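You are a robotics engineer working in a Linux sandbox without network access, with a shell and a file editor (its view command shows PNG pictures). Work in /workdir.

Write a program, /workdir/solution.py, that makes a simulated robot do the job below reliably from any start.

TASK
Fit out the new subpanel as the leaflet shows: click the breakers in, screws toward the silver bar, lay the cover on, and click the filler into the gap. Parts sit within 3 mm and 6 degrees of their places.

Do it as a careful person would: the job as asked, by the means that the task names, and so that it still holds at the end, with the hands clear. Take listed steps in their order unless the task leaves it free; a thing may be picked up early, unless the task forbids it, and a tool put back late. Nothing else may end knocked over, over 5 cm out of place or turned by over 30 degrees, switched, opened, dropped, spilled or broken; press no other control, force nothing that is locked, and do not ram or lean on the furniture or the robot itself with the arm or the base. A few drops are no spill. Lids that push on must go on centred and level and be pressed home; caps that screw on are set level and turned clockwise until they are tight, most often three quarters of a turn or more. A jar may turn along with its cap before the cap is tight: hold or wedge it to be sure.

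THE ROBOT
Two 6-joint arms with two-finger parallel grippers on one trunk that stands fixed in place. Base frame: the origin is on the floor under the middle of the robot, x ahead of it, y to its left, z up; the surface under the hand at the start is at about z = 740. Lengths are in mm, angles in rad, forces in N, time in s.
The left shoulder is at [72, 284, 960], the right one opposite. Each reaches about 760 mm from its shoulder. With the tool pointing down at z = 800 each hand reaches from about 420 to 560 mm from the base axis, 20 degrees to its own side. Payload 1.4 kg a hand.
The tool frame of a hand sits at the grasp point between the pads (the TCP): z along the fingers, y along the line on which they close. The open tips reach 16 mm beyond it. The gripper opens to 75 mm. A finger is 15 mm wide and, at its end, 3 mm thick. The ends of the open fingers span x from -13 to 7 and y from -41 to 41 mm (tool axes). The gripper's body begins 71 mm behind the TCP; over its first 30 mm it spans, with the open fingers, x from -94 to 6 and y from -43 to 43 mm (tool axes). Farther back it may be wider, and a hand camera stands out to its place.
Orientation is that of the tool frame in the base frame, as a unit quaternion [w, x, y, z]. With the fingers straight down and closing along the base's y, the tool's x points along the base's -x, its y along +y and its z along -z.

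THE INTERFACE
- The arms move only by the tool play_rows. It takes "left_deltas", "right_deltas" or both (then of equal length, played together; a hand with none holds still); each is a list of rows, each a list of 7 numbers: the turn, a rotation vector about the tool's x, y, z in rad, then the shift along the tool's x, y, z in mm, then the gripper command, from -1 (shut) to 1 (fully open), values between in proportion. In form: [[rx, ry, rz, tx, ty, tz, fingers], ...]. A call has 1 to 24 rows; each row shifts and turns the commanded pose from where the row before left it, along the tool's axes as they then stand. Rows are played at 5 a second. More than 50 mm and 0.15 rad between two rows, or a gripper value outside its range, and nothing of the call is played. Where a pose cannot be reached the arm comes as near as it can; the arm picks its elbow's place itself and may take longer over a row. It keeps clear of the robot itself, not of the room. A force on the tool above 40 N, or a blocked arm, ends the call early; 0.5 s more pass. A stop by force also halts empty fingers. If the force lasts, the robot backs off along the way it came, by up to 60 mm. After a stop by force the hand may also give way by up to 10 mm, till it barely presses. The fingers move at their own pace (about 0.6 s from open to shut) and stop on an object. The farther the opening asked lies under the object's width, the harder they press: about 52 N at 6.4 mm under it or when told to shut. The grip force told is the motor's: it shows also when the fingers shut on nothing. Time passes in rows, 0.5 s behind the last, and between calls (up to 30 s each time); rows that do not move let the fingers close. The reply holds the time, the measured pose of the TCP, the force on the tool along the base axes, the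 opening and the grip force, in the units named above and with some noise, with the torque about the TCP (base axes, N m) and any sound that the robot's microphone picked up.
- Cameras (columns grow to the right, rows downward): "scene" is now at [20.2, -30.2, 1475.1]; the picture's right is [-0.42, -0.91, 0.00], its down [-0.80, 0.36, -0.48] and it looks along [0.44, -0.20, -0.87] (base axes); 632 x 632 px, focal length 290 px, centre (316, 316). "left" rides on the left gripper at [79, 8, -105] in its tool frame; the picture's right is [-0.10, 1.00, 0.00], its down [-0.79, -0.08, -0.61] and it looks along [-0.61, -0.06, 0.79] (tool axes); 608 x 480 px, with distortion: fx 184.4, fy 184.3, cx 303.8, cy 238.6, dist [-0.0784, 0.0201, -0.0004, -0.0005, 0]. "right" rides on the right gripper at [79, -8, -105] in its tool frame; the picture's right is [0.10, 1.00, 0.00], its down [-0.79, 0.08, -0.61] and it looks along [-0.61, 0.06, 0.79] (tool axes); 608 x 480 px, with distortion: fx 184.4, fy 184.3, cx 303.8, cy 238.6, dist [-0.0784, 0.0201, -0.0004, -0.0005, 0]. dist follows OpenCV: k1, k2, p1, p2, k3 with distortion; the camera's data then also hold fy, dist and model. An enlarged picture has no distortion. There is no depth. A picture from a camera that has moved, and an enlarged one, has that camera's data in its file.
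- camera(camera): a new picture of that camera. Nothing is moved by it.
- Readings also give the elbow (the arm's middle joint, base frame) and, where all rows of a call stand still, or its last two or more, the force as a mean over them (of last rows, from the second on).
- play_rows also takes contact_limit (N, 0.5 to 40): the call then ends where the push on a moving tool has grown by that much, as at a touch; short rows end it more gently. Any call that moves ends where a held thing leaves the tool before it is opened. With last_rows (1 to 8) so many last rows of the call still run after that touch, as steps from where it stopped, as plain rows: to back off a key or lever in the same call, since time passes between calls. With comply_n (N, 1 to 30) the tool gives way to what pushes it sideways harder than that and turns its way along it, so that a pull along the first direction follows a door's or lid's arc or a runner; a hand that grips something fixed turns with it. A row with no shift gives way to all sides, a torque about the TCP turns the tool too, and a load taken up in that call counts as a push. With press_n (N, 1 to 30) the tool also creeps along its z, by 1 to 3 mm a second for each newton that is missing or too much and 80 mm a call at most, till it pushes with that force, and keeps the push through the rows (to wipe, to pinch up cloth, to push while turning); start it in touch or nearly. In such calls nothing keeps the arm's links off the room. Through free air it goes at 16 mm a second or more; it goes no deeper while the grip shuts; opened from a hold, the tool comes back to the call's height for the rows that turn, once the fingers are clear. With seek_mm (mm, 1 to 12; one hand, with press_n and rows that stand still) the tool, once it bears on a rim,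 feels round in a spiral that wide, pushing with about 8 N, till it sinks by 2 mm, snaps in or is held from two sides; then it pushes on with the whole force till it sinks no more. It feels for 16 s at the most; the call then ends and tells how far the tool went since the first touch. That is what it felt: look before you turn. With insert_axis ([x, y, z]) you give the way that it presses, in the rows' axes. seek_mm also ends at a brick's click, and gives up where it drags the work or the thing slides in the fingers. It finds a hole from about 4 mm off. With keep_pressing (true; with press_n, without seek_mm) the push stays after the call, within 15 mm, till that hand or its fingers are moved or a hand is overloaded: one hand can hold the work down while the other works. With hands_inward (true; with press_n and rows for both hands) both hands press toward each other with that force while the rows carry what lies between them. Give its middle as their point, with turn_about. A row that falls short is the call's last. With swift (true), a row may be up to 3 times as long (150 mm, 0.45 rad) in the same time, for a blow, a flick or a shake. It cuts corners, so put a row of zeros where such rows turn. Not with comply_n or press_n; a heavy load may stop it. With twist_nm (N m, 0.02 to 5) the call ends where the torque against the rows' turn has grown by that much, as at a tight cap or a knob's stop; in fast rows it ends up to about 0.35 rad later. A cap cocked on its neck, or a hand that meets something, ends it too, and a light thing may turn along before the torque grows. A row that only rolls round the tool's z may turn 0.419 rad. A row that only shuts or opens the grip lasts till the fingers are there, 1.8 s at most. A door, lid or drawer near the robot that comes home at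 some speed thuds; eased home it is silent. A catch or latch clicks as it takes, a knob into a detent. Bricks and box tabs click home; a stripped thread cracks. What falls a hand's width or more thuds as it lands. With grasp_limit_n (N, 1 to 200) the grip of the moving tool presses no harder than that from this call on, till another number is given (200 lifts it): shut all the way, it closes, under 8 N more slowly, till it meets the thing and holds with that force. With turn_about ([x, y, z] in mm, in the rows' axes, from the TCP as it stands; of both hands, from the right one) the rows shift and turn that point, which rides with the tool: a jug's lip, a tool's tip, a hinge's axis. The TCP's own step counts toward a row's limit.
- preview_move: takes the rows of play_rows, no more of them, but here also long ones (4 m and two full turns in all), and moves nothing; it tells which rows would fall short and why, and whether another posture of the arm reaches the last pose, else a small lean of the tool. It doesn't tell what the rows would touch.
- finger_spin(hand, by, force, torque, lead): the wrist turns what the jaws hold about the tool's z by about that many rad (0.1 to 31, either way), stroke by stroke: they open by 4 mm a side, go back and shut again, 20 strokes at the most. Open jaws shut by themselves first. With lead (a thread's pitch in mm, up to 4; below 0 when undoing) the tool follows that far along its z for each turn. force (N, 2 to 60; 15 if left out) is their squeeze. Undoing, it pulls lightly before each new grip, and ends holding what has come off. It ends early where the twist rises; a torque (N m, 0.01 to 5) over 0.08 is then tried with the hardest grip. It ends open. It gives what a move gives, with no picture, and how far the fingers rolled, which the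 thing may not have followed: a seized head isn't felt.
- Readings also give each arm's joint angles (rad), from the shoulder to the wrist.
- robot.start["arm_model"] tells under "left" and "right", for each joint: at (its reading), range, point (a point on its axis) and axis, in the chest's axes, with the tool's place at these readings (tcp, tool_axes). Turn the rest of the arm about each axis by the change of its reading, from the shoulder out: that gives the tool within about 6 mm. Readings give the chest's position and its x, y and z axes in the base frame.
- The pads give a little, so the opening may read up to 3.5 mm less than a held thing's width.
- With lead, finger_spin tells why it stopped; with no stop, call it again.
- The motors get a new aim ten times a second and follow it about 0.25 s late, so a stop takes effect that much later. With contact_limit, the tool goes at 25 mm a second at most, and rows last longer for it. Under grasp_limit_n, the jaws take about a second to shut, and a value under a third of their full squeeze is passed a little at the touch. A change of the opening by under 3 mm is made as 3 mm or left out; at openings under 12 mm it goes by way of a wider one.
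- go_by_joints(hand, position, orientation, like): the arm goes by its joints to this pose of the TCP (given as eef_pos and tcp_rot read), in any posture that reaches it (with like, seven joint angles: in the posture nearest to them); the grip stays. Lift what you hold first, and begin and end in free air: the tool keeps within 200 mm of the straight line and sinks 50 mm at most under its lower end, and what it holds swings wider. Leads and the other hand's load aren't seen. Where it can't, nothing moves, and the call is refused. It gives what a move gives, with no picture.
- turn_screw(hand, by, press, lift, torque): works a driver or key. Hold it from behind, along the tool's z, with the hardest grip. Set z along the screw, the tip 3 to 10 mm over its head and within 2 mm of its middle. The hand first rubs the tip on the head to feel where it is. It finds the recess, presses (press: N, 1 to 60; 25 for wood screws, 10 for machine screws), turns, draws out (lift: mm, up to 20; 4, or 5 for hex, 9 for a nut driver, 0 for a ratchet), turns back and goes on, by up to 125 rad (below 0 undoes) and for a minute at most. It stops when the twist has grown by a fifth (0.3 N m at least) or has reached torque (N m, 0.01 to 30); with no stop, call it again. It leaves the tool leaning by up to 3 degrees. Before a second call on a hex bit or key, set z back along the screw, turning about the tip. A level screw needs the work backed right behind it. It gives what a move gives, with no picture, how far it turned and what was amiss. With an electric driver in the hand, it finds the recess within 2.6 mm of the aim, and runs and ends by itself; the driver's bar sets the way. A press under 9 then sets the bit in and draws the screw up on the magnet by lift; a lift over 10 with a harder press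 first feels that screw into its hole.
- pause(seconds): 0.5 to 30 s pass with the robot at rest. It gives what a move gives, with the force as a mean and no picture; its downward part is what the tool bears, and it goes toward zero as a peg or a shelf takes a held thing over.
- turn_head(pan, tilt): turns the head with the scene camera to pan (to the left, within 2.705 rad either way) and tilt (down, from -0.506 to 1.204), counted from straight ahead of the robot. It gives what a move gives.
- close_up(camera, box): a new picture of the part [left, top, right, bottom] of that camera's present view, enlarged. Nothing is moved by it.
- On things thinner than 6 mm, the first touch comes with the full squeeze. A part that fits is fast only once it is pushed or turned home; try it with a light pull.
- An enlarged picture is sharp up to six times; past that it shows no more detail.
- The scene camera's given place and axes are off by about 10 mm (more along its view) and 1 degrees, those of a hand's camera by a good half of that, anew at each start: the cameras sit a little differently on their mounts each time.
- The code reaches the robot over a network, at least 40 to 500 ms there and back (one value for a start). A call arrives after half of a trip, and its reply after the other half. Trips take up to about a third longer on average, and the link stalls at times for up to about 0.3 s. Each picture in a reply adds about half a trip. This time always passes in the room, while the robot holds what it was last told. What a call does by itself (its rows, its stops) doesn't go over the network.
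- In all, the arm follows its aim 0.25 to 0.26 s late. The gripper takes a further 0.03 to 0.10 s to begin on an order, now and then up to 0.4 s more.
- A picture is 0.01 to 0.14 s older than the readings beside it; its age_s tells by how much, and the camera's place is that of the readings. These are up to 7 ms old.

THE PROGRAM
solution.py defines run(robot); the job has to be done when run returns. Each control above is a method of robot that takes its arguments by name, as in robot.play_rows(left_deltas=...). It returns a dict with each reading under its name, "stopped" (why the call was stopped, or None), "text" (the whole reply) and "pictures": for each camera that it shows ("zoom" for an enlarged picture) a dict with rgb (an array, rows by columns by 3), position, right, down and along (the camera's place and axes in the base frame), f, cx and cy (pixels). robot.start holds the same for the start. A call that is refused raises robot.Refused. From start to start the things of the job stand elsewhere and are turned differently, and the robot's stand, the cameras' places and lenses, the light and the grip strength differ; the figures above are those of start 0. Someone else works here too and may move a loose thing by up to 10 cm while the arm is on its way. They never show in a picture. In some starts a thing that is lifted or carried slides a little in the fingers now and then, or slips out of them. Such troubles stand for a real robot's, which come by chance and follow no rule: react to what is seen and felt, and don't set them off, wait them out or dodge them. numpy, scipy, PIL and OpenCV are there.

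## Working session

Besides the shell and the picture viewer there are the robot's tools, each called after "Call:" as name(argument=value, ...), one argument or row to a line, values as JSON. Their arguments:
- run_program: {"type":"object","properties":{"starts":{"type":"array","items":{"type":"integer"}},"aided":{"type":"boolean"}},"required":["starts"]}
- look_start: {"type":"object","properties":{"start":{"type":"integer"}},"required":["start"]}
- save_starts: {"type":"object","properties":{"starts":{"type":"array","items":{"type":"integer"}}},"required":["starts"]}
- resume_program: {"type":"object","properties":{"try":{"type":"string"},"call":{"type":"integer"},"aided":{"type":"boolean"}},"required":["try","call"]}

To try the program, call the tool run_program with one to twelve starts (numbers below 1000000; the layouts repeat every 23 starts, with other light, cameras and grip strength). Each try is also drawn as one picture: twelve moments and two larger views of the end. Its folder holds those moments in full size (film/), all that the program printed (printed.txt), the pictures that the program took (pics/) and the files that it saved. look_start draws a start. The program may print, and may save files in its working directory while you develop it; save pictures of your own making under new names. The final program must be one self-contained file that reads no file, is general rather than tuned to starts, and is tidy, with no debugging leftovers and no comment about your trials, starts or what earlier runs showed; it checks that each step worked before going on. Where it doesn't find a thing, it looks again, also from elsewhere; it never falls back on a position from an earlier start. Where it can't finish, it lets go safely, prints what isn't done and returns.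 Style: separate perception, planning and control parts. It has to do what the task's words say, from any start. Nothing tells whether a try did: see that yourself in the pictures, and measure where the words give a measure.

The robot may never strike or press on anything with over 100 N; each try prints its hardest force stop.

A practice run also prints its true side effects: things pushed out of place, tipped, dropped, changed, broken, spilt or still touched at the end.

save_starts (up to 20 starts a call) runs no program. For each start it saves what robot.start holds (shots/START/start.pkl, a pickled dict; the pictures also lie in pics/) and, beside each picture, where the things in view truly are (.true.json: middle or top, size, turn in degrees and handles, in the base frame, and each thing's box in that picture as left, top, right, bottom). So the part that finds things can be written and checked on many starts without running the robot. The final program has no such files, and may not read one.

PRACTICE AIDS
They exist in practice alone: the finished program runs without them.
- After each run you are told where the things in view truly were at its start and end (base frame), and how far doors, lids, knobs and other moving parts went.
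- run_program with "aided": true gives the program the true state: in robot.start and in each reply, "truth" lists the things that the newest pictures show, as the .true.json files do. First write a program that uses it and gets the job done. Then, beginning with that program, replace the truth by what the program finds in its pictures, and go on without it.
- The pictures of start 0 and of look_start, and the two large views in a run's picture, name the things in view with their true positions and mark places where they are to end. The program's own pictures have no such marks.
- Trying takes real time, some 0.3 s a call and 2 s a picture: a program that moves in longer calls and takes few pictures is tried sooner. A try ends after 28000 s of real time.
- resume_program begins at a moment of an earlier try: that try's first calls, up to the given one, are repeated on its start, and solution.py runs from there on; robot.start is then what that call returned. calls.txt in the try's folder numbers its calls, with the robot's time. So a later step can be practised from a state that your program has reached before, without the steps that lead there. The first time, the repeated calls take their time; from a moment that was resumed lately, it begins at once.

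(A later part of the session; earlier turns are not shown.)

```bash
cd /workdir; cat src/o_job.py src/k2_hunt.py
```

```text
# ======================================================================================
# The job
# ======================================================================================

class Job:
    TRIES_PER_STEP, SETBACKS_IN_ALL = 7, 36
    SEARCH_POINTS = cells((650, 370), (-150, 150, -450, 450))

    def __init__(self, robot):
        self.link, belief = Link(robot), Belief()
        self.head, self.arms = Head(self.link, belief), [Arm(self.link, belief, side) for side in ("left", "right")]
        self.site = Site(belief, self.arms)
        self.eyes = Eyes(belief, self.site.things)
        self.hands = Hands(self.link, self.site, self.eyes)
        self.stale, self.setbacks, self.tries = True, 0, 0
        self.record, self.panel_judged, self.slots = None, None, None

    def missing(self):
        held = [arm.load for arm in self.arms]
        return [t for t in self.site.things if t.anchor is None and t not in held]

    def fallen(self):
        return [t for t in self.site.placed() if t.astray]

    def viewer(self, point):
        """Bring the handiest hand's camera to bear on a point. Gives its arm, or None if neither can see it."""
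        for arm in sorted(self.arms, key=lambda a: (a.load is not None, np.linalg.norm(point - a.kin.base))):
            if self.hands.lookout(arm, point) is not None:
                if arm.load is not None:
                    self.put_away(arm)
                self.hands.view(arm, point)
                return arm
        return None

    def search(self, survey):
        """Find the small things that are missing, and check doubtful finds from close by."""
        for thing in survey.find_small(self.missing()):
            arm = self.viewer(thing.middle)
            if arm is None or self.eyes.look(arm, thing, least=0.53) is None:
                thing.lose()

    def look_near(self, point):
        """Search round a point of the table with a hand's camera."""
        point = np.r_[point[:2], TABLE]
        arm = self.viewer(point)
        if arm is not None:
            self.search(Survey.of_spot(self.eyes, arm, point))

    def look_for_fallen(self, thing, plan):
        """Search for a thing that does not lie flat on the table, where a plan view differs from the one on record."""
        site = self.site
        change = Change(self.record, Record(plan, site.placed()), site.panel)
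        seats = [site.panel.T @ seat @ end for part, seat in site.seats() if part.shape is thing.shape
                 for end in (np.eye(4), HALF_TURN)]
        for spot in change.spots(thing.lost_near, thing.shape.size):
            self.park_hands()
            picture = self.head.close_up(padded(spot[None], thing.shape.size))
            solids = self.eyes.screens(self.head, picture, thing)
            finds = Hunt(picture, change, spot, thing, solids, site.room_to_lie(thing)).finds(seats)
            if finds:
                thing.put(finds[0][1], astray=True)
                arm = self.viewer(thing.middle)
                if arm is not None:
                    self.eyes.look(arm, site.panel)
                    view = self.eyes.choose(arm, thing, finds)
                    if view and self.eyes.look(self.head, thing, picture) and self.eyes.look(arm, thing, view):
                        return
                thing.lose()

    def park_hands(self):
        for arm in self.arms:
            self.hands.park(arm, (80, 80, 95, 65)[self.tries % 4])

    def look_round(self):
        """Take the hands out of the way and find out where everything is."""
        site = self.site
        lost = lambda: [t for t in self.missing() if t.lost_near is not None]
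        self.park_hands()
        survey = Survey.of_table(self.eyes, self.head, self.arms)
        for thing in site.placed():
            thing.loosen(4, 3)
            if not survey.confirm(thing):
                thing.lose(thing.middle)
        if site.leaflet in self.missing():
            survey.find_leaflet(site.leaflet)
        for thing in (site.panel, site.cover):
            if thing in self.missing():
                survey.find_large(thing)
        if site.cover in lost() and site.panel.anchor is not None and self.record:
            self.look_for_fallen(site.cover, survey.view)
        if not {site.leaflet, site.panel, site.cover} & {*self.missing()}:
            self.search(survey)
            for thing in lost() if self.record else ():
                self.look_for_fallen(thing, survey.view)
            for point in [t.lost_near for t in lost()] + self.SEARCH_POINTS:
                if self.missing():
                    self.look_near(point)
        if lost() or {site.leaflet, site.panel, site.cover} & {*self.missing()}:
            raise Setback("not found: " + ", ".join(t.kind for t in self.missing()))
        if not self.fallen():
            self.record = Record(survey.view, site.placed())
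        self.stale = False

    def attempt(self, step, *arguments):
        """Do a step, with a new look at the table after each setback. Gives whether it was done."""
        for self.tries in range(self.TRIES_PER_STEP):
            if self.setbacks >= self.SETBACKS_IN_ALL:
                break
            try:
                if self.stale:
                    self.look_round()
                step(*arguments)
                return True
            except Setback as setback:
                print("Setback:", setback)
                self.stale, self.setbacks = True, self.setbacks + 1
        return False

    def prepare(self):
        for arm in self.arms:
            self.hands.calibrate(arm)
        self.site.mark_spots()

    def shove(self, thing, wish):
        plan = self.site.push_for(thing, wish)
        if plan is not None:
            self.hands.push(thing, *plan)
        return plan is not None

    def put_away(self, arm, keep_free=()):
        """Set the load down at the handiest free place: flat if the hold allows, else so that it tips flat."""
        site, part = self.site, arm.load
        router, obstacles = site.router(part), site.obstacles(more=keep_free)
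        steps = router.route(router.holding(arm), np.zeros(len(router.holds)), obstacles, 1)[1]
        if steps:
            return self.hands.set_down(arm, steps[0][1])
        place = None if part is site.cover else site.leaning_place(arm, part, arm.grasp, arm.hold, obstacles)[1]
        if place is None:
            raise Setback(f"no place to set the {part.kind} down")
        self.hands.let_down(arm, place)
        self.look_near(part.lost_near)
        if part.anchor is None:
            self.look_round()

    def take_up(self, parts, goal, keep_free=(), set_downs=0):
        """Pick up the handiest of some like parts, or else slide one to where it is handier."""
        site, router, plans = self.site, self.site.router(parts[0]), []
        parts = [p for p in parts if p.anchor is not None]
        if not parts:
            raise Setback("the next part is not to be seen")
        for part in parts:
            start = router.costs_at(part.T, site.obstacles(part))
            cost, steps = router.route(start, goal, site.obstacles(part, more=keep_free), set_downs)
            if steps:
                plans.append((cost, *router.holds[steps[0][0]], part))
            elif site.lies_oddly(part):
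                plans.append((*site.odd_hold(part), part))
        cost, arm, grasp, part = min(plans, key=lambda plan: plan[0], default=(np.inf, None, None, None))
        if np.isfinite(cost):
            return self.hands.pick(arm, part, grasp)
        wishes = {p: site.toward_hands(p) for p in parts if not p.astray}
        if not any(self.shove(p, wishes[p]) for p in sorted(wishes, key=lambda p: wishes[p](p.T[None])[0])):
            raise Setback(f"cannot get a good hold of the {parts[0].kind}")

    def fetch(self, kind, seat):
        """Get a part of some kind into a hold that suits a seat, and fallen ones out of the way. Gives the arm."""
        site = self.site
        for _ in range(30):
            self.make_panel_handy()
            if not self.fallen() and not self.record.shows(site.panel):
                self.look_round()
            site.sort_breakers()
            parts, target, arm = site.loose(kind), site.panel.T @ seat, self.hands.holder()
            router, fallen = site.router(parts[0]), self.fallen()
            goal = router.costs_at(target, site.obstacles(*fallen), 80 if isinstance(parts[0], Breaker) else 55)
            if arm is None:
                if fallen and fallen[0] not in parts:
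                    self.take_up(fallen[:1], np.zeros(len(site.router(fallen[0]).holds)), set_downs=1)
                else:
                    self.take_up(fallen[:1] or parts, goal)
                continue
            steps = []
            if arm.load in parts and not fallen:
                direct = workable(arm, site.obstacles(), target @ inv(arm.hold), arm.grasp.width + 6)
                steps = router.route(router.holding(arm), goal, site.obstacles(), 0 if direct else 1)[1]
            if not steps:
                self.put_away(arm)
            elif steps[0][1] is None:
                return arm
            else:
                self.hands.set_down(arm, steps[0][1])
        raise Setback(f"cannot get a good hold of the {kind}")

    def make_panel_handy(self):
        """Slide the panel to where its seats are in easy reach, unless it still stands as it was left."""
        site = self.site
        if self.panel_judged is not None and np.all(np.less(gap(self.panel_judged, site.panel.T), (25, 8))):
            return
        goal = site.handy_panel_pose()
        for _ in range(20):
            if gap(goal, site.panel.T)[0] < 18:
                break
            lane, things = site.in_the_way(goal)
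            arm = self.hands.holder()
            if arm is not None:
                self.put_away(arm, lane)
            elif things:
                self.take_up(things[:1], np.zeros(len(site.router(things[0]).holds)), lane, 1)
            elif not self.shove(site.panel, site.toward_pose(goal)):
                break
        self.panel_judged = site.panel.T

    def press_again(self, part, seat):
        router = self.site.router(part)
        costs = router.costs_at(self.site.panel.T @ seat, self.site.obstacles_round(seat))
        if np.isfinite(costs).any():
            self.hands.press_again(*router.holds[costs.argmin()], seat)

    def fit(self, kind, seat, stages, clicks=True):
        if not self.site.taken(seat):
            self.hands.install(self.fetch(kind, seat), seat, stages, clicks)

    def fit_breaker(self, slot):
        away = sum(np.sign(slot - other) for other in self.site.filled() if abs(other - slot) < 1.6)
        stages = [(4 * away, 85), (4 * away, 42), (2.5 * away, 16), (1.2 * away, 0)]
        self.fit(LEAFLET[slot], breaker_seat(slot), stages)

    def secure(self):
        """If fewer clicks hold than there should be, press the parts again, the latest first."""
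        clicked = [(part, seat) for part, seat in self.site.seated if part is not self.site.cover]
        for part, seat in reversed(clicked):
            if self.link.clicks < len(clicked) and (part is self.site.filler or self.site.cover in self.site.things):
                self.press_again(part, seat)
        self.link.clicks = len(clicked)

    def lay_cover(self):
        self.fit("cover", COVER_SEAT, [(0, 56), (0, 37), (0, 18), (0, 0)], clicks=False)

    def fit_filler(self):
        self.fit("filler", FILLER_SEAT, [(0, 52), (0, 24), (0, 13), (0, 0)])

    def clear_hands(self):
        arm = self.hands.holder()
        if arm is not None:
            self.put_away(arm)
        for arm in self.arms:
            self.hands.park(arm)

    def assemble(self):
        site = self.site
        if self.slots is None:
            if not self.attempt(self.prepare):
                return
            self.attempt(self.make_panel_handy)
            self.slots = site.slot_order()
        for slot in 2 * self.slots:
            if slot not in site.filled() and self.attempt(self.fit_breaker, slot):
                self.attempt(self.secure)
        if len(site.filled()) == len(LEAFLET) and self.attempt(self.lay_cover) and self.attempt(self.fit_filler):
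            self.attempt(self.secure)

    def run(self):
        self.assemble()
        self.stale, self.setbacks = False, 0
        self.attempt(self.clear_hands)
        left = [t.kind for t in self.site.things if t not in (self.site.leaflet, self.site.panel)]
        print("Not done, still to go in: " + ", ".join(left) if left else "The subpanel is fitted out.")


def run(robot):
    Job(robot).run()
# ======================================================================================
# Perception: finding a thing that has fallen
# ======================================================================================

def novelty(old, new):
    """How much each pixel speaks for (up to 1) or against (down to -1) something new that hides what was there."""
    step = new - old
    had, differs = (blurred(np.square(tone - blurred(tone, 3)).sum(2), 1.5) for tone in (old, step))
    beyond_shade = np.square(blurred(step - np.minimum(step.mean(2, keepdims=True), 0), 1)).sum(2)
    altered = np.maximum(differs / (differs + 0.5 * had + 0.005), beyond_shade / (beyond_shade + 0.09))
    kept = np.maximum(had / (had + 3 * differs + 0.005), 0.6 * np.exp(-100 * blurred(np.square(step).sum(2), 1)))
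    return altered - kept


class Record:
    """A plan view, with the things known in it."""

    def __init__(self, view, things):
        self.view, self.states = view, {thing: (thing.shape, thing.T) for thing in things}
        self.outlines = {thing: view.project(thing.corners) for thing in things}

    def shows(self, thing):
        """Whether it still shows a thing as that is now."""
        shape, T = self.states[thing]
        return shape is thing.shape and mismatch(shape, T, thing.T) < 10


class Change:
    """What is new on the table between two records, leaving out the known things that have moved."""

    def __init__(self, before, now, panel):
        self.view, size = now.view, now.view.tone.shape[:2]
        was, lies = before.outlines[panel], now.outlines[panel]
        slide = np.linalg.lstsq(np.insert(was, 2, 1, 1), lies[:len(was)], rcond=None)[0].T
        slid = cv2.warpAffine(before.view.tone, slide, size[::-1])
        self.map = novelty(np.where(outline_mask(size, lies)[..., None], slid, before.view.tone), now.view.tone)
        for thing, outline in now.outlines.items():
            if thing is not panel and np.abs(outline - before.outlines.get(thing, 0)).max() > 3:
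                self.map[outline_mask(size, outline)] = 0

    def at(self, points):
        return self.view.sample(self.map, self.view.project(points))

    def spots(self, near, size):
        """The points round a place where most is new over a stretch of some size."""
        offsets = np.array(cells(range(-360, 361, 6), range(-360, 361, 6)))
        points = np.insert(near[:2] + offsets, 2, TABLE + 40, 1)
        amounts = self.view.sample(blurred(np.maximum(self.map - 0.2, 0), size / 5), self.view.project(points))
        amounts *= np.exp(-np.linalg.norm(offsets, axis=1) / 400) * (points[:, 0] > Survey.NEAREST)
        points = points[np.argsort(-amounts)[:np.count_nonzero(amounts > 0.05)]]
        return points[distinct(points, 0.7 * size)[:4]]


def ways_to_lie(step=12.0):
    """Turns spread evenly over all that there are."""
    count = int(4 * np.pi / np.radians(step) ** 2)
    tilts = np.degrees(np.arccos(1 - 2 * (np.arange(count) + 0.5) / count))
    leans = [rot_y(tilt) @ rot_z(137.508 * k) for k, tilt in enumerate(tilts)]
    return np.array([rot_z(yaw) @ lean for lean in leans for yaw in np.arange(0, 360, step)])


class Hunt:
    """One search of a close view, round a spot that has changed, for a thing in any pose on top of others."""

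    def __init__(self, view, change, spot, thing, solids, room):
        self.view, self.change, self.spot, self.solids, self.room = view, change, spot, solids, room
        self.shape, self.size, self.eye = thing.shape, thing.shape.size, view.T[:3, 3]
        turns = ways_to_lie()
        self.turns = turns[turns[:, 2, 2] > 0.75] if thing.kind == "cover" else turns[turns[:, 2, 0] > 0]
        steps = np.linspace(-0.8, 0.8, 60) * self.size
        floor = view.on_plane(view.project(spot + np.insert(cells(steps, steps), 2, 0, 1)), TABLE)
        self.ground = floor + hindrance(floor, self.eye, solids)[:, None] * (self.eye - floor)
        self.news = change.at(floor) / np.maximum(change.at(floor), 0).sum()

    def explains(self, T):
        """The share of what is new that the thing would account for at a pose, less what speaks against it."""
        return self.news @ blocked(self.ground, self.eye, moved_solids(self.shape.solids, T))

    def borne(self, T):
        """The poses along the line of sight through one pose at which something bears the thing, more or less."""
        ray = unit(apply(T, self.shape.middle) - self.eye)
        poses = shifted(np.tile(T, (42, 1, 1)), np.outer(np.arange(-110, 100, 5), ray))
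        free = self.room(poses) > np.array([[-0.02], [-0.09]]) * self.size
        return poses[:-1][(free[:, :-1] & ~free[:, 1:]).any(0)]

    def guesses(self):
        """Rough poses that suit the picture's edges and what is new in it, best first."""
        scale = self.view.f[0] / np.linalg.norm(self.spot - self.eye)
        maps = EdgeMaps(self.view, max(2, round(scale * self.size / 34)))
        pixels = np.stack(np.meshgrid(*map(np.arange, maps.maps.shape[:0:-1])), -1) * maps.shrink
        news = blurred(self.change.at(self.view.on_plane(pixels, TABLE)), 1)
        maps.maps[:-1] *= np.clip(0.5 + 1.5 * cv2.dilate(news, None), 0.2, 1)
        maps.maps[-1] += news
        poses = [pose(R, self.spot - R @ self.shape.middle) for R in self.turns]
        rated = []
        for score, T in maps.best_shifts(self.shape, poses, 0.3 * scale * self.size, plain=0.25)[:500]:
            middle = apply(T, self.shape.middle)
            swing = np.cross(unit(self.spot - self.eye), unit(middle - self.eye))
            rated += [(score + 0.4 * self.explains(P), P) for P in self.borne(nudged(T, np.r_[0, 0, 0, swing], middle))]
        return [T for _, T in sorted(rated, key=lambda r: -r[0])]

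    def refine(self, starts, reaches, apart):
        """The worth and pose of the fits from some poses that are clear of other things and lie apart; best first."""
        fits = [fit_shape(self.view, self.shape, T, freedom(0.05 * self.size, 7), reaches, self.solids) for T in starts]
        kept = []
        for worth, T in sorted([(self.worth(f), f.T) for f in fits], key=lambda find: -find[0]):
            if self.room(T[None])[0] > -0.08 * self.size:
                if all(mismatch(self.shape, T, other) > apart * self.size for _, other in kept):
                    kept.append((worth, T))
        return kept

    def worth(self, fit):
        return fit.score + 0.8 * self.explains(fit.T)

    def jostled(self, T):
        """A pose, and the same changed a little in each of the ways that a picture shows least."""
        middle = apply(T, self.shape.middle)
        twists = [np.r_[10 * unit(middle - self.eye), 0, 0, 0]] + [np.r_[0, 0, 0, 0.12 * a] for a in self.view.T[:3, :2].T]
        return [T] + [nudged(T, sign * twist, middle) for twist in twists for sign in (1, -1)]

    def finds(self, seats):
        """The worth and pose of the best few finds. One in a seat is likelier, since things are let down over them."""
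        finds = self.refine(self.guesses()[:150], (12, 7, 4, 3), 0.06)
        for apart in (0.06, 0.06, 0.12):
            finds = self.refine([P for _, T in finds[:12] for P in self.jostled(T)], (7, 4, 3), apart)
        seated = [fit_shape(self.view, self.shape, T, freedom(1.5, 1.5), (7, 4, 3), self.solids)
                  for T in seats if self.explains(T) > 0.2]
        finds += [(self.worth(fit) + 0.15, fit.T) for fit in seated]
        return sorted([find for find in finds if find[0] > 0.9], key=lambda find: -find[0])[:8]
```

Call:
run_program(
  starts=[3,5,8,9],
  aided=true,
)

```text
start 3: the program ran to its end; ended at 1549 s after 1205 calls; force stops 0; side effects: none; picture: runs/035_start3/film.png
truly, at the start (base frame, mm): new subpanel middle [591.0, -60.0, 774.0], turned -94.0 degrees; subpanel cover middle [789.0, 340.0, 750.0], turned 135.0 degrees; double breaker middle [403.0, 407.0, 765.0], turned -145.0 degrees; twenty amp breaker middle [534.0, 179.0, 752.0], turned -164.0 degrees; fifteen amp breaker middle [479.0, -284.0, 752.0], turned -146.0 degrees; ground fault breaker middle [316.0, 184.0, 752.0], turned 0.0 degrees; twenty amp breaker middle [470.0, 300.0, 752.0], turned -44.0 degrees; fifteen amp breaker middle [389.0, -416.0, 752.0], turned 133.0 degrees; fifteen amp breaker middle [535.0, -531.0, 752.0], turned 35.0 degrees; twenty amp breaker middle [611.0, -347.0, 752.0], turned 118.0 degrees; filler plate middle [433.0, -569.0, 750.0], turned -52.0 degrees
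truly, at the end (base frame, mm): new subpanel middle [475.0, -50.0, 774.0], turned -94.0 degrees; subpanel cover middle [789.0, 340.0, 750.0], turned 135.0 degrees; double breaker middle [498.0, 50.0, 795.0], turned -95.0 degrees; twenty amp breaker middle [490.0, -64.0, 794.0], turned -95.0 degrees; fifteen amp breaker middle [486.0, -114.0, 794.0], turned -95.0 degrees; ground fault breaker middle [491.0, -38.0, 794.0], turned -95.0 degrees; twenty amp breaker middle [470.0, 300.0, 752.0], turned -44.0 degrees; fifteen amp breaker middle [493.0, -13.0, 794.0], turned -95.0 degrees; fifteen amp breaker middle [484.0, -140.0, 795.0], turned -95.0 degrees; twenty amp breaker middle [495.0, 12.0, 794.0], turned -95.0 degrees; filler plate middle [433.0, -569.0, 750.0], turned -52.0 degrees
[123] Setback: dropped double
[387] Setback: dropped fifteen
[705] Setback: dropped twenty
[1041] Setback: dropped fifteen
[1060] Setback: cannot get a good hold of the fifteen
[1073] Setback: cannot get a good hold of the fifteen
[1085] Setback: cannot get a good hold of the fifteen
[1096] Setback: cannot get a good hold of the fifteen
[1105] Setback: cannot get a good hold of the fifteen
[1116] Setback: cannot get a good hold of the fifteen
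[1127] Setback: cannot get a good hold of the fifteen
[1138] Setback: cannot get a good hold of the fifteen
[1147] Setback: cannot get a good hold of the fifteen
[1158] Setback: cannot get a good hold of the fifteen
[1170] Setback: cannot get a good hold of the fifteen
[1182] Setback: cannot get a good hold of the fifteen
[1191] Setback: cannot get a good hold of the fifteen
[1203] Setback: cannot get a good hold of the fifteen
[1205] Not done, still to go in: cover, filler, fifteen, twenty
[1205] FINISHED real 1291

start 5: the program ran to its end; ended at 2649 s after 1615 calls; force stops 0; side effects: none; picture: runs/035_start5/film.png
truly, at the start (base frame, mm): new subpanel middle [455.0, -227.0, 774.0], turned -10.0 degrees; subpanel cover middle [776.0, 146.0, 750.0], turned -95.0 degrees; double breaker middle [496.0, 255.0, 765.0], turned 34.0 degrees; twenty amp breaker middle [514.0, -3.0, 752.0], turned -106.0 degrees; fifteen amp breaker middle [540.0, -665.0, 752.0], turned -44.0 degrees; ground fault breaker middle [521.0, 178.0, 752.0], turned -147.0 degrees; twenty amp breaker middle [379.0, 60.0, 752.0], turned 11.0 degrees; fifteen amp breaker middle [493.0, -554.0, 752.0], turned 151.0 degrees; fifteen amp breaker middle [394.0, -695.0, 752.0], turned -113.0 degrees; twenty amp breaker middle [488.0, -446.0, 752.0], turned 110.0 degrees; filler plate middle [723.0, -606.0, 750.0], turned -125.0 degrees
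truly, at the end (base frame, mm): new subpanel middle [455.0, -227.0, 774.0], turned -10.0 degrees; subpanel cover middle [776.0, 146.0, 750.0], turned -95.0 degrees; double breaker middle [337.0, -231.0, 809.0], turned -10.0 degrees; twenty amp breaker middle [395.0, -201.0, 794.0], turned -11.0 degrees; fifteen amp breaker middle [520.0, -224.0, 794.0], turned -10.0 degrees; ground fault breaker middle [445.0, -210.0, 794.0], turned -10.0 degrees; twenty amp breaker middle [570.0, -232.0, 794.0], turned -10.0 degrees; fifteen amp breaker middle [296.0, -712.0, 752.0], turned 148.0 degrees; fifteen amp breaker middle [545.0, -228.0, 794.0], turned -10.0 degrees; twenty amp breaker middle [470.0, -215.0, 794.0], turned -10.0 degrees; filler plate middle [723.0, -606.0, 750.0], turned -125.0 degrees
[131] Setback: dropped twenty
[260] Setback: dropped fifteen
[445] Setback: the fifteen slipped out of the fingers
[617] Setback: dropped twenty
[832] Setback: the ground fault slipped out of the fingers
[892] Setback: the ground fault slipped out of the fingers
[1105] Setback: the fifteen slipped out of the fingers
[1172] Setback: the fifteen slipped out of the fingers
[1251] Setback: the fifteen slipped out of the fingers
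[1324] Setback: not found: fifteen
[1531] Setback: dropped double
[1548] Setback: cannot get a good hold of the double
[1560] Setback: cannot get a good hold of the double
[1571] Setback: cannot get a good hold of the double
[1582] Setback: cannot get a good hold of the double
[1591] Setback: cannot get a good hold of the double
[1602] Setback: cannot get a good hold of the double
[1613] Setback: cannot get a good hold of the double
[1615] Not done, still to go in: cover, filler, double, fifteen
[1615] FINISHED real 2042

start 8: the program ran to its end; ended at 2306 s after 1700 calls; force stops 0; side effects: none; picture: runs/035_start8/film.png
truly, at the start (base frame, mm): new subpanel middle [370.0, -201.0, 774.0], turned 5.0 degrees; subpanel cover middle [737.0, 116.0, 750.0], turned 117.0 degrees; double breaker middle [504.0, 211.0, 765.0], turned 52.0 degrees; twenty amp breaker middle [461.0, -16.0, 752.0], turned -45.0 degrees; fifteen amp breaker middle [482.0, -383.0, 752.0], turned 178.0 degrees; ground fault breaker middle [470.0, 60.0, 752.0], turned -21.0 degrees; twenty amp breaker middle [602.0, -258.0, 752.0], turned -110.0 degrees; fifteen amp breaker middle [449.0, -513.0, 752.0], turned -41.0 degrees; fifteen amp breaker middle [297.0, -602.0, 752.0], turned 172.0 degrees; twenty amp breaker middle [367.0, -375.0, 752.0], turned 125.0 degrees; filler plate middle [553.0, -729.0, 750.0], turned -21.0 degrees
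truly, at the end (base frame, mm): new subpanel middle [371.0, -201.0, 774.0], turned 5.0 degrees; subpanel cover middle [397.0, -175.0, 831.0], turned 5.0 degrees; double breaker middle [268.0, -195.0, 794.0], turned 5.0 degrees; twenty amp breaker middle [382.0, -185.0, 794.0], turned 5.0 degrees; fifteen amp breaker middle [331.0, -189.0, 794.0], turned 5.0 degrees; ground fault breaker middle [357.0, -187.0, 794.0], turned 5.0 degrees; twenty amp breaker middle [306.0, -192.0, 794.0], turned 5.0 degrees; fifteen amp breaker middle [432.0, -180.0, 794.0], turned 5.0 degrees; fifteen amp breaker middle [458.0, -178.0, 794.0], turned 6.0 degrees; twenty amp breaker middle [483.0, -176.0, 794.0], turned 5.0 degrees; filler plate middle [553.0, -729.0, 750.0], turned -21.0 degrees
[105] Setback: dropped twenty
[236] Setback: the fifteen slipped out of the fingers
[308] Setback: dropped fifteen
[405] Setback: the fifteen slipped out of the fingers
[466] Setback: dropped fifteen
[504] Setback: the fifteen slipped out of the fingers
[525] Setback: the fifteen is not where it was
[611] Setback: dropped twenty
[761] Setback: dropped ground fault
[980] Setback: dropped fifteen
[1291] Setback: the double slipped out of the fingers
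[1470] Setback: the fifteen slipped out of the fingers
[1665] Setback: dropped cover
[1676] Setback: not found: panel, cover
[1687] Setback: not found: panel, cover
[1698] Setback: not found: panel, cover
[1700] Not done, still to go in: cover, filler
[1700] FINISHED real 1918

start 9: the program ran to its end; ended at 2079 s after 1381 calls; force stops 0; side effects: none; picture: runs/035_start9/film.png
truly, at the start (base frame, mm): new subpanel middle [595.0, -61.0, 774.0], turned -84.0 degrees; subpanel cover middle [778.0, 352.0, 750.0], turned -7.0 degrees; double breaker middle [430.0, 240.0, 765.0], turned -128.0 degrees; twenty amp breaker middle [346.0, 418.0, 752.0], turned -142.0 degrees; fifteen amp breaker middle [408.0, 20.0, 752.0], turned -87.0 degrees; ground fault breaker middle [672.0, 162.0, 752.0], turned -51.0 degrees; twenty amp breaker middle [488.0, 391.0, 752.0], turned -15.0 degrees; fifteen amp breaker middle [538.0, -533.0, 752.0], turned -131.0 degrees; fifteen amp breaker middle [476.0, -290.0, 752.0], turned -148.0 degrees; twenty amp breaker middle [644.0, -318.0, 752.0], turned 11.0 degrees; filler plate middle [346.0, -350.0, 750.0], turned 127.0 degrees
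truly, at the end (base frame, mm): new subpanel middle [435.0, -87.0, 774.0], turned -85.0 degrees; subpanel cover middle [436.0, -88.0, 810.0], turned -85.0 degrees; double breaker middle [441.0, 15.0, 794.0], turned -85.0 degrees; twenty amp breaker middle [445.0, -23.0, 794.0], turned -86.0 degrees; fifteen amp breaker middle [459.0, -175.0, 794.0], turned -85.0 degrees; ground fault breaker middle [449.0, -73.0, 794.0], turned -85.0 degrees; twenty amp breaker middle [451.0, -99.0, 794.0], turned -86.0 degrees; fifteen amp breaker middle [447.0, -48.0, 794.0], turned -85.0 degrees; fifteen amp breaker middle [456.0, -149.0, 794.0], turned -85.0 degrees; twenty amp breaker middle [460.0, -200.0, 794.0], turned -85.0 degrees; filler plate middle [346.0, -350.0, 750.0], turned 127.0 degrees
[34] Setback: the fifteen is not where it was
[299] Setback: dropped twenty
[453] Setback: dropped fifteen
[605] Setback: dropped ground fault
[858] Setback: dropped fifteen
[1190] Setback: dropped twenty
[1346] Setback: dropped cover
[1357] Setback: not found: panel, cover
[1368] Setback: not found: panel, cover
[1379] Setback: not found: panel, cover
[1381] Not done, still to go in: cover, filler
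[1381] FINISHED real 1687
```

```bash
cd /workdir; for s in 3 5 8 9; do echo == $s; grep -E "DROP|hunt|choose|PRINT|look_for_fallen" runs/035_start$s/log.txt | cut -c1-260 | head -60; done
```

```text
== 3
[122 179]   DROP double [  8.3  37.6 148.2]
[123 181] PRINT Setback: dropped double
[135 190]   look_for_fallen double [536.7  41.3 912.9]
[137 190]     hunt #16 12s [561.  47.] T:[539.  42. 804.] t12 | 1.39 [537.  47. 812.] t11 | 1.28 [553.  47. 788.] t104 | 1.26 [544.  48. 800.] t3
[142 222]     choose True [537.4  47.2 812.3] t11 True
[386 531]   DROP fifteen [  7.   -3.4 146.7]
[387 532] PRINT Setback: dropped fifteen
[399 544]   look_for_fallen fifteen [495.  -13.7 973.8]
[401 544]     hunt #61 11s [435. -26.] T:[417. -30. 788.] t134 | 1.31 [420. -26. 790.] t139 | 1.26 [427. -26. 778.] t139 | 1.25 [413. -25. 803.] t137
[405 575]     choose True [420.  -26.  790.1] t139 True
[704 984]   DROP twenty [  8.7  11.9 109. ]
[705 985] PRINT Setback: dropped twenty
[717 997]   look_for_fallen twenty [506.3 -69.3 934.1]
[719 997]     hunt #119 11s [ 506. -123.] T:[ 474. -132.  778.] t91 | 1.34 [ 477. -128.  782.] t92 | 1.24 [ 469. -125.  792.] t95 | 1.22 [ 469. -125.  798.] t96
[724 1027]     choose True [ 476.7 -128.1  781.8] t92 True
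[1040 1392]   DROP fifteen (np.int64(4), 42)
[1041 1394] PRINT Setback: dropped fifteen
[1053 1402]   look_for_fallen fifteen [ 489.4 -141.4  866.4]
[1055 1402]     hunt #183 13s [ 513. -141.] T:[ 484. -140.  795.] t0 | 1.43 [ 489. -136.  794.] t1 | 1.38 [ 489. -136.  794.] t1 | 1.31 [ 461. -131.  811.] t157
[1060 1435]     choose True [ 489.  -136.2  793.8] t1 True
[1060 1435] PRINT Setback: cannot get a good hold of the fifteen
[1073 1448] PRINT Setback: cannot get a good hold of the fifteen
[1085 1458] PRINT Setback: cannot get a good hold of the fifteen
[1096 1466] PRINT Setback: cannot get a good hold of the fifteen
[1105 1472] PRINT Setback: cannot get a good hold of the fifteen
[1116 1479] PRINT Setback: cannot get a good hold of the fifteen
[1127 1488] PRINT Setback: cannot get a good hold of the fifteen
[1138 1496] PRINT Setback: cannot get a good hold of the fifteen
[1147 1502] PRINT Setback: cannot get a good hold of the fifteen
[1158 1510] PRINT Setback: cannot get a good hold of the fifteen
[1170 1520] PRINT Setback: cannot get a good hold of the fifteen
[1182 1528] PRINT Setback: cannot get a good hold of the fifteen
[1191 1534] PRINT Setback: cannot get a good hold of the fifteen
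[1203 1542] PRINT Setback: cannot get a good hold of the fifteen
[1205 1549] PRINT Not done, still to go in: cover, filler, fifteen, twenty
[1205 1549] PRINT FINISHED real 1291
== 5
[130 220]   DROP twenty (0.0, 16)
[131 222] PRINT Setback: dropped twenty
[142 230]   look_for_fallen twenty [ 565.3 -228.4  840.4]
[144 230]     hunt #25 11s [ 589. -240.] T:[ 570. -233.  795.] t0 | 1.40 [ 567. -231.  796.] t2 | 1.32 [ 562. -229.  802.] t2 | 1.27 [ 567. -231.  796.] t2
[149 262]     choose True [ 567.1 -231.4  796.1] t2 True
[259 415]   DROP fifteen [ 26.5  43.5 129.4]
[260 417] PRINT Setback: dropped fifteen
[445 711] PRINT Setback: the fifteen slipped out of the fingers
[616 971]   DROP twenty [-16.6 -42.2 100.9]
[617 972] PRINT Setback: dropped twenty
[631 996]   look_for_fallen twenty [ 438.7 -252.2  925.8]
[635 1001]     hunt #109 14s [ 373. -240.] T:[ 391. -258.  775.] t91 | 1.28 [ 386. -255.  775.] t90 | 1.02 [ 376. -249.  792.] t144 | 1.01 [ 372. -248.  799.] t151
[639 1019]     choose True [ 385.5 -255.5  775.4] t90 True
[832 1315] PRINT Setback: the ground fault slipped out of the fingers
[892 1400] PRINT Setback: the ground fault slipped out of the fingers
[1105 1724] PRINT Setback: the fifteen slipped out of the fingers
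[1172 1855] PRINT Setback: the fifteen slipped out of the fingers
[1251 1993] PRINT Setback: the fifteen slipped out of the fingers
[1262 1999]   look_for_fallen fifteen [ 302.2 -643.8  886. ]
[1264 1999]     hunt #206 13s [ 296. -596.] T:[ 296. -712.  752.] t90
[1266 1999]     hunt #207 13s [ 266. -728.] T:[ 296. -712.  752.] t90
[1268 1999]     hunt #208 13s [ 320. -878.] T:[ 296. -712.  752.] t90 | 0.95 [ 313. -879.  784.] t80 | 0.94 [ 309. -868.  794.] t81 | 0.94 [ 329. -915.  773.] t81
[1271 2061]     choose False [ 329.5 -915.2  773.5] t81 True
[1275 2067]     hunt #217 11s [ 326. -956.] T:[ 296. -712.  752.] t90 | 1.05 [ 322. -949.  787.] t164 | 1.05 [ 329. -950.  786.] t164 | 1.04 [ 327. -962.  777.] t163
[1279 2083]     choose False [ 329.2 -971.6  768.1] t168 True
[1324 2215] PRINT Setback: not found: fifteen
[1530 2529]   DROP double [-14.1 -41.3 110.6]
[1531 2530] PRINT Setback: dropped double
[1542 2537]   look_for_fallen double [ 331.  -231.6  934. ]
[1544 2537]     hunt #258 14s [ 343. -238.] T:[ 337. -231.  809.] t27 | 1.32 [ 333. -230.  806.] t28 | 1.30 [ 323. -223.  824.] t146 | 1.29 [ 346. -234.  781.] t153
[1548 2575]     choose True [ 345.6 -233.9  780.9] t153 True
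[1548 2575] PRINT Setback: cannot get a good hold of the double
[1560 2587] PRINT Setback: cannot get a good hold of the double
[1571 2599] PRINT Setback: cannot get a good hold of the double
[1582 2610] PRINT Setback: cannot get a good hold of the double
[1591 2617] PRINT Setback: cannot get a good hold of the double
[1602 2628] PRINT Setback: cannot get a good hold of the double
[1613 2639] PRINT Setback: cannot get a good hold of the double
[1615 2649] PRINT Not done, still to go in: cover, filler, double, fifteen
[1615 2649] PRINT FINISHED real 2042
== 8
[104 164]   DROP twenty [-29.9  40.  127.6]
[105 166] PRINT Setback: dropped twenty
[116 172]   look_for_fallen twenty [ 448.2 -130.2  953.1]
[118 172]     hunt #18 11s [ 418. -142.] T:[ 406. -156.  779.] t90 | 1.38 [ 406. -148.  782.] t88 | 1.26 [ 411. -150.  772.] t93 | 1.14 [ 403. -147.  787.] t88
[122 199]     choose True [ 405.9 -147.6  781.8] t88 True
[236 344] PRINT Setback: the fifteen slipped out of the fingers
[307 426]   DROP fifteen (np.float64(-2.5), 16)
[308 428] PRINT Setback: dropped fifteen
[321 440]   look_for_fallen fifteen [ 453.3 -170.   842.1]
[323 440]     hunt #59 11s [ 471. -176.] T:[ 458. -178.  795.] t0 | 1.50 [ 458. -169.  795.] t1 | 1.40 [ 455. -168.  800.] t2 | 1.37 [ 458. -169.  795.] t2
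[328 468]     choose True [ 457.8 -169.1  794.9] t1 True
[405 556] PRINT Setback: the fifteen slipped out of the fingers
[465 632]   DROP fifteen [-10.9  45.9 109.9]
[466 633] PRINT Setback: dropped fifteen
[479 642]   look_for_fallen fifteen [ 415.4 -125.7  935.6]
[481 642]     hunt #91 12s [ 457. -240.] T:[ 430. -247.  786.] t165 | 1.12 [ 430. -240.  786.] t166
[485 671]     choose True [ 430.1 -239.6  786.1] t166 True
[504 703] PRINT Setback: the fifteen slipped out of the fingers
[525 732] PRINT Setback: the fifteen is not where it was
[610 836]   DROP twenty (0, 85)
[611 838] PRINT Setback: dropped twenty
[622 845]   look_for_fallen twenty [ 380.3 -177.2  911. ]
[624 845]     hunt #116 11s [ 386. -177.] T:[ 382. -185.  795.] t0 | 1.44 [ 381. -176.  795.] t0 | 1.37 [ 378. -176.  800.] t1 | 1.33 [ 381. -176.  794.] t1
[628 872]     choose True [ 380.6 -176.5  794.6] t0 True
[760 1033]   DROP ground fault (np.int64(-4), 42)
[761 1035] PRINT Setback: dropped ground fault
[772 1042]   look_for_fallen ground fault [ 351.2 -180.7  866.3]
[774 1042]     hunt #154 11s [ 321. -181.] T:[ 312. -193.  775.] t90 | 1.33 [ 310. -185.  778.] t88 | 1.18 [ 309. -184.  782.] t100 | 1.14 [ 312. -172.  814.] t103
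[778 1068]     choose True [ 310.2 -185.   777.6] t88 True
[979 1319]   DROP fifteen [ -2.4 -18.5 120.8]
[980 1320] PRINT Setback: dropped fifteen
[991 1327]   look_for_fallen fifteen [ 328.6 -199.3  946.3]
[993 1327]     hunt #197 16s [ 473. -361.] T:[ 458. -178.  794.] t0
[995 1327]     hunt #198 14s [ 275. -163.] T:[ 278. -183.  777.] t75 | 1.31 [ 275. -174.  779.] t76 | 1.15 [ 272. -171.  790.] t135 | 1.13 [ 277. -175.  772.] t86
[999 1372]     choose True [ 275.4 -174.5  779. ] t76 True
[1291 1749] PRINT Setback: the double slipped out of the fingers
[1470 2004] PRINT Setback: the fifteen slipped out of the fingers
[1664 2244]   DROP cover [ 25.6  21.  118.5]
[1665 2245] PRINT Setback: dropped cover
[1676 2252] PRINT Setback: not found: panel, cover
[1687 2270] PRINT Setback: not found: panel, cover
[1698 2289] PRINT Setback: not found: panel, cover
[1700 2306] PRINT Not done, still to go in: cover, filler
[1700 2306] PRINT FINISHED real 1918
== 9
[34 74] PRINT Setback: the fifteen is not where it was
[298 461]   DROP twenty (np.float64(4.0), 85)
[299 464] PRINT Setback: dropped twenty
[310 471]   look_for_fallen twenty [453.8 -25.5 912.9]
[312 471]     hunt #44 13s [412. -25.] T:[408. -35. 804.] t71 | 1.36 [409. -28. 814.] t157 | 1.35 [423. -29. 791.] t165 | 1.35 [442. -30. 789.] t110
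[316 505]     choose True [414.4 -28.6 807.2] t71 True
[452 704]   DROP fifteen (np.int64(4), 85)
[453 706] PRINT Setback: dropped fifteen
[464 713]   look_for_fallen fifteen [455.1 -51.5 907.7]
[466 713]     hunt #80 14s [419. -51.] T:[412. -54. 803.] t73 | 1.31 [423. -48. 797.] t74 | 1.31 [417. -47. 810.] t74 | 1.27 [419. -47. 804.] t159
[470 748]     choose True [423.3 -47.7 796.7] t74 True
[604 950]   DROP ground fault [ -5.9 -21.6  96.9]
[605 952] PRINT Setback: dropped ground fault
[616 959]   look_for_fallen ground fault [437.8 -65.7 919.9]
[618 959]     hunt #114 13s [462. -96.] T:[ 463. -103.  778.] t80 | 1.44 [467. -96. 783.] t78 | 1.31 [452. -93. 808.] t74 | 1.29 [451. -92. 815.] t59
[622 992]     choose True [467.4 -95.7 783.3] t78 True
[857 1308]   DROP fifteen [ 21.2 -29.8 144.3]
[858 1310] PRINT Setback: dropped fifteen
[869 1316]   look_for_fallen fifteen [ 435.5 -165.   967.8]
[871 1316]     hunt #162 10s [ 280. -483.] T:[ 490. -377.  752.] t90
[873 1316]     hunt #163 11s [ 514. -129.] T:[ 472. -146.  793.] t88 | 1.16 [ 482. -140.  791.] t88 | 1.00 [ 476. -137.  801.] t90 | 0.98 [ 471. -133.  810.] t93
[877 1357]     choose True [ 481.6 -140.3  791.1] t88 True
[1189 1786]   DROP twenty [  3.3  39.5 133.2]
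[1190 1788] PRINT Setback: dropped twenty
[1201 1794]   look_for_fallen twenty [ 508. -194.  958.]
[1203 1794]     hunt #224 16s [ 532. -224.] T:[ 489. -218.  800.] t16 | 1.14 [ 496. -211.  802.] t16 | 1.01 [ 489. -208.  813.] t17 | 0.99 [ 504. -214.  791.] t17
[1208 1834]     choose True [ 496.  -211.3  802.2] t16 True
[1345 2003]   DROP cover (0, 37)
[1346 2005] PRINT Setback: dropped cover
[1357 2015] PRINT Setback: not found: panel, cover
[1368 2037] PRINT Setback: not found: panel, cover
[1379 2059] PRINT Setback: not found: panel, cover
[1381 2079] PRINT Not done, still to go in: cover, filler
[1381 2079] PRINT FINISHED real 1687
```

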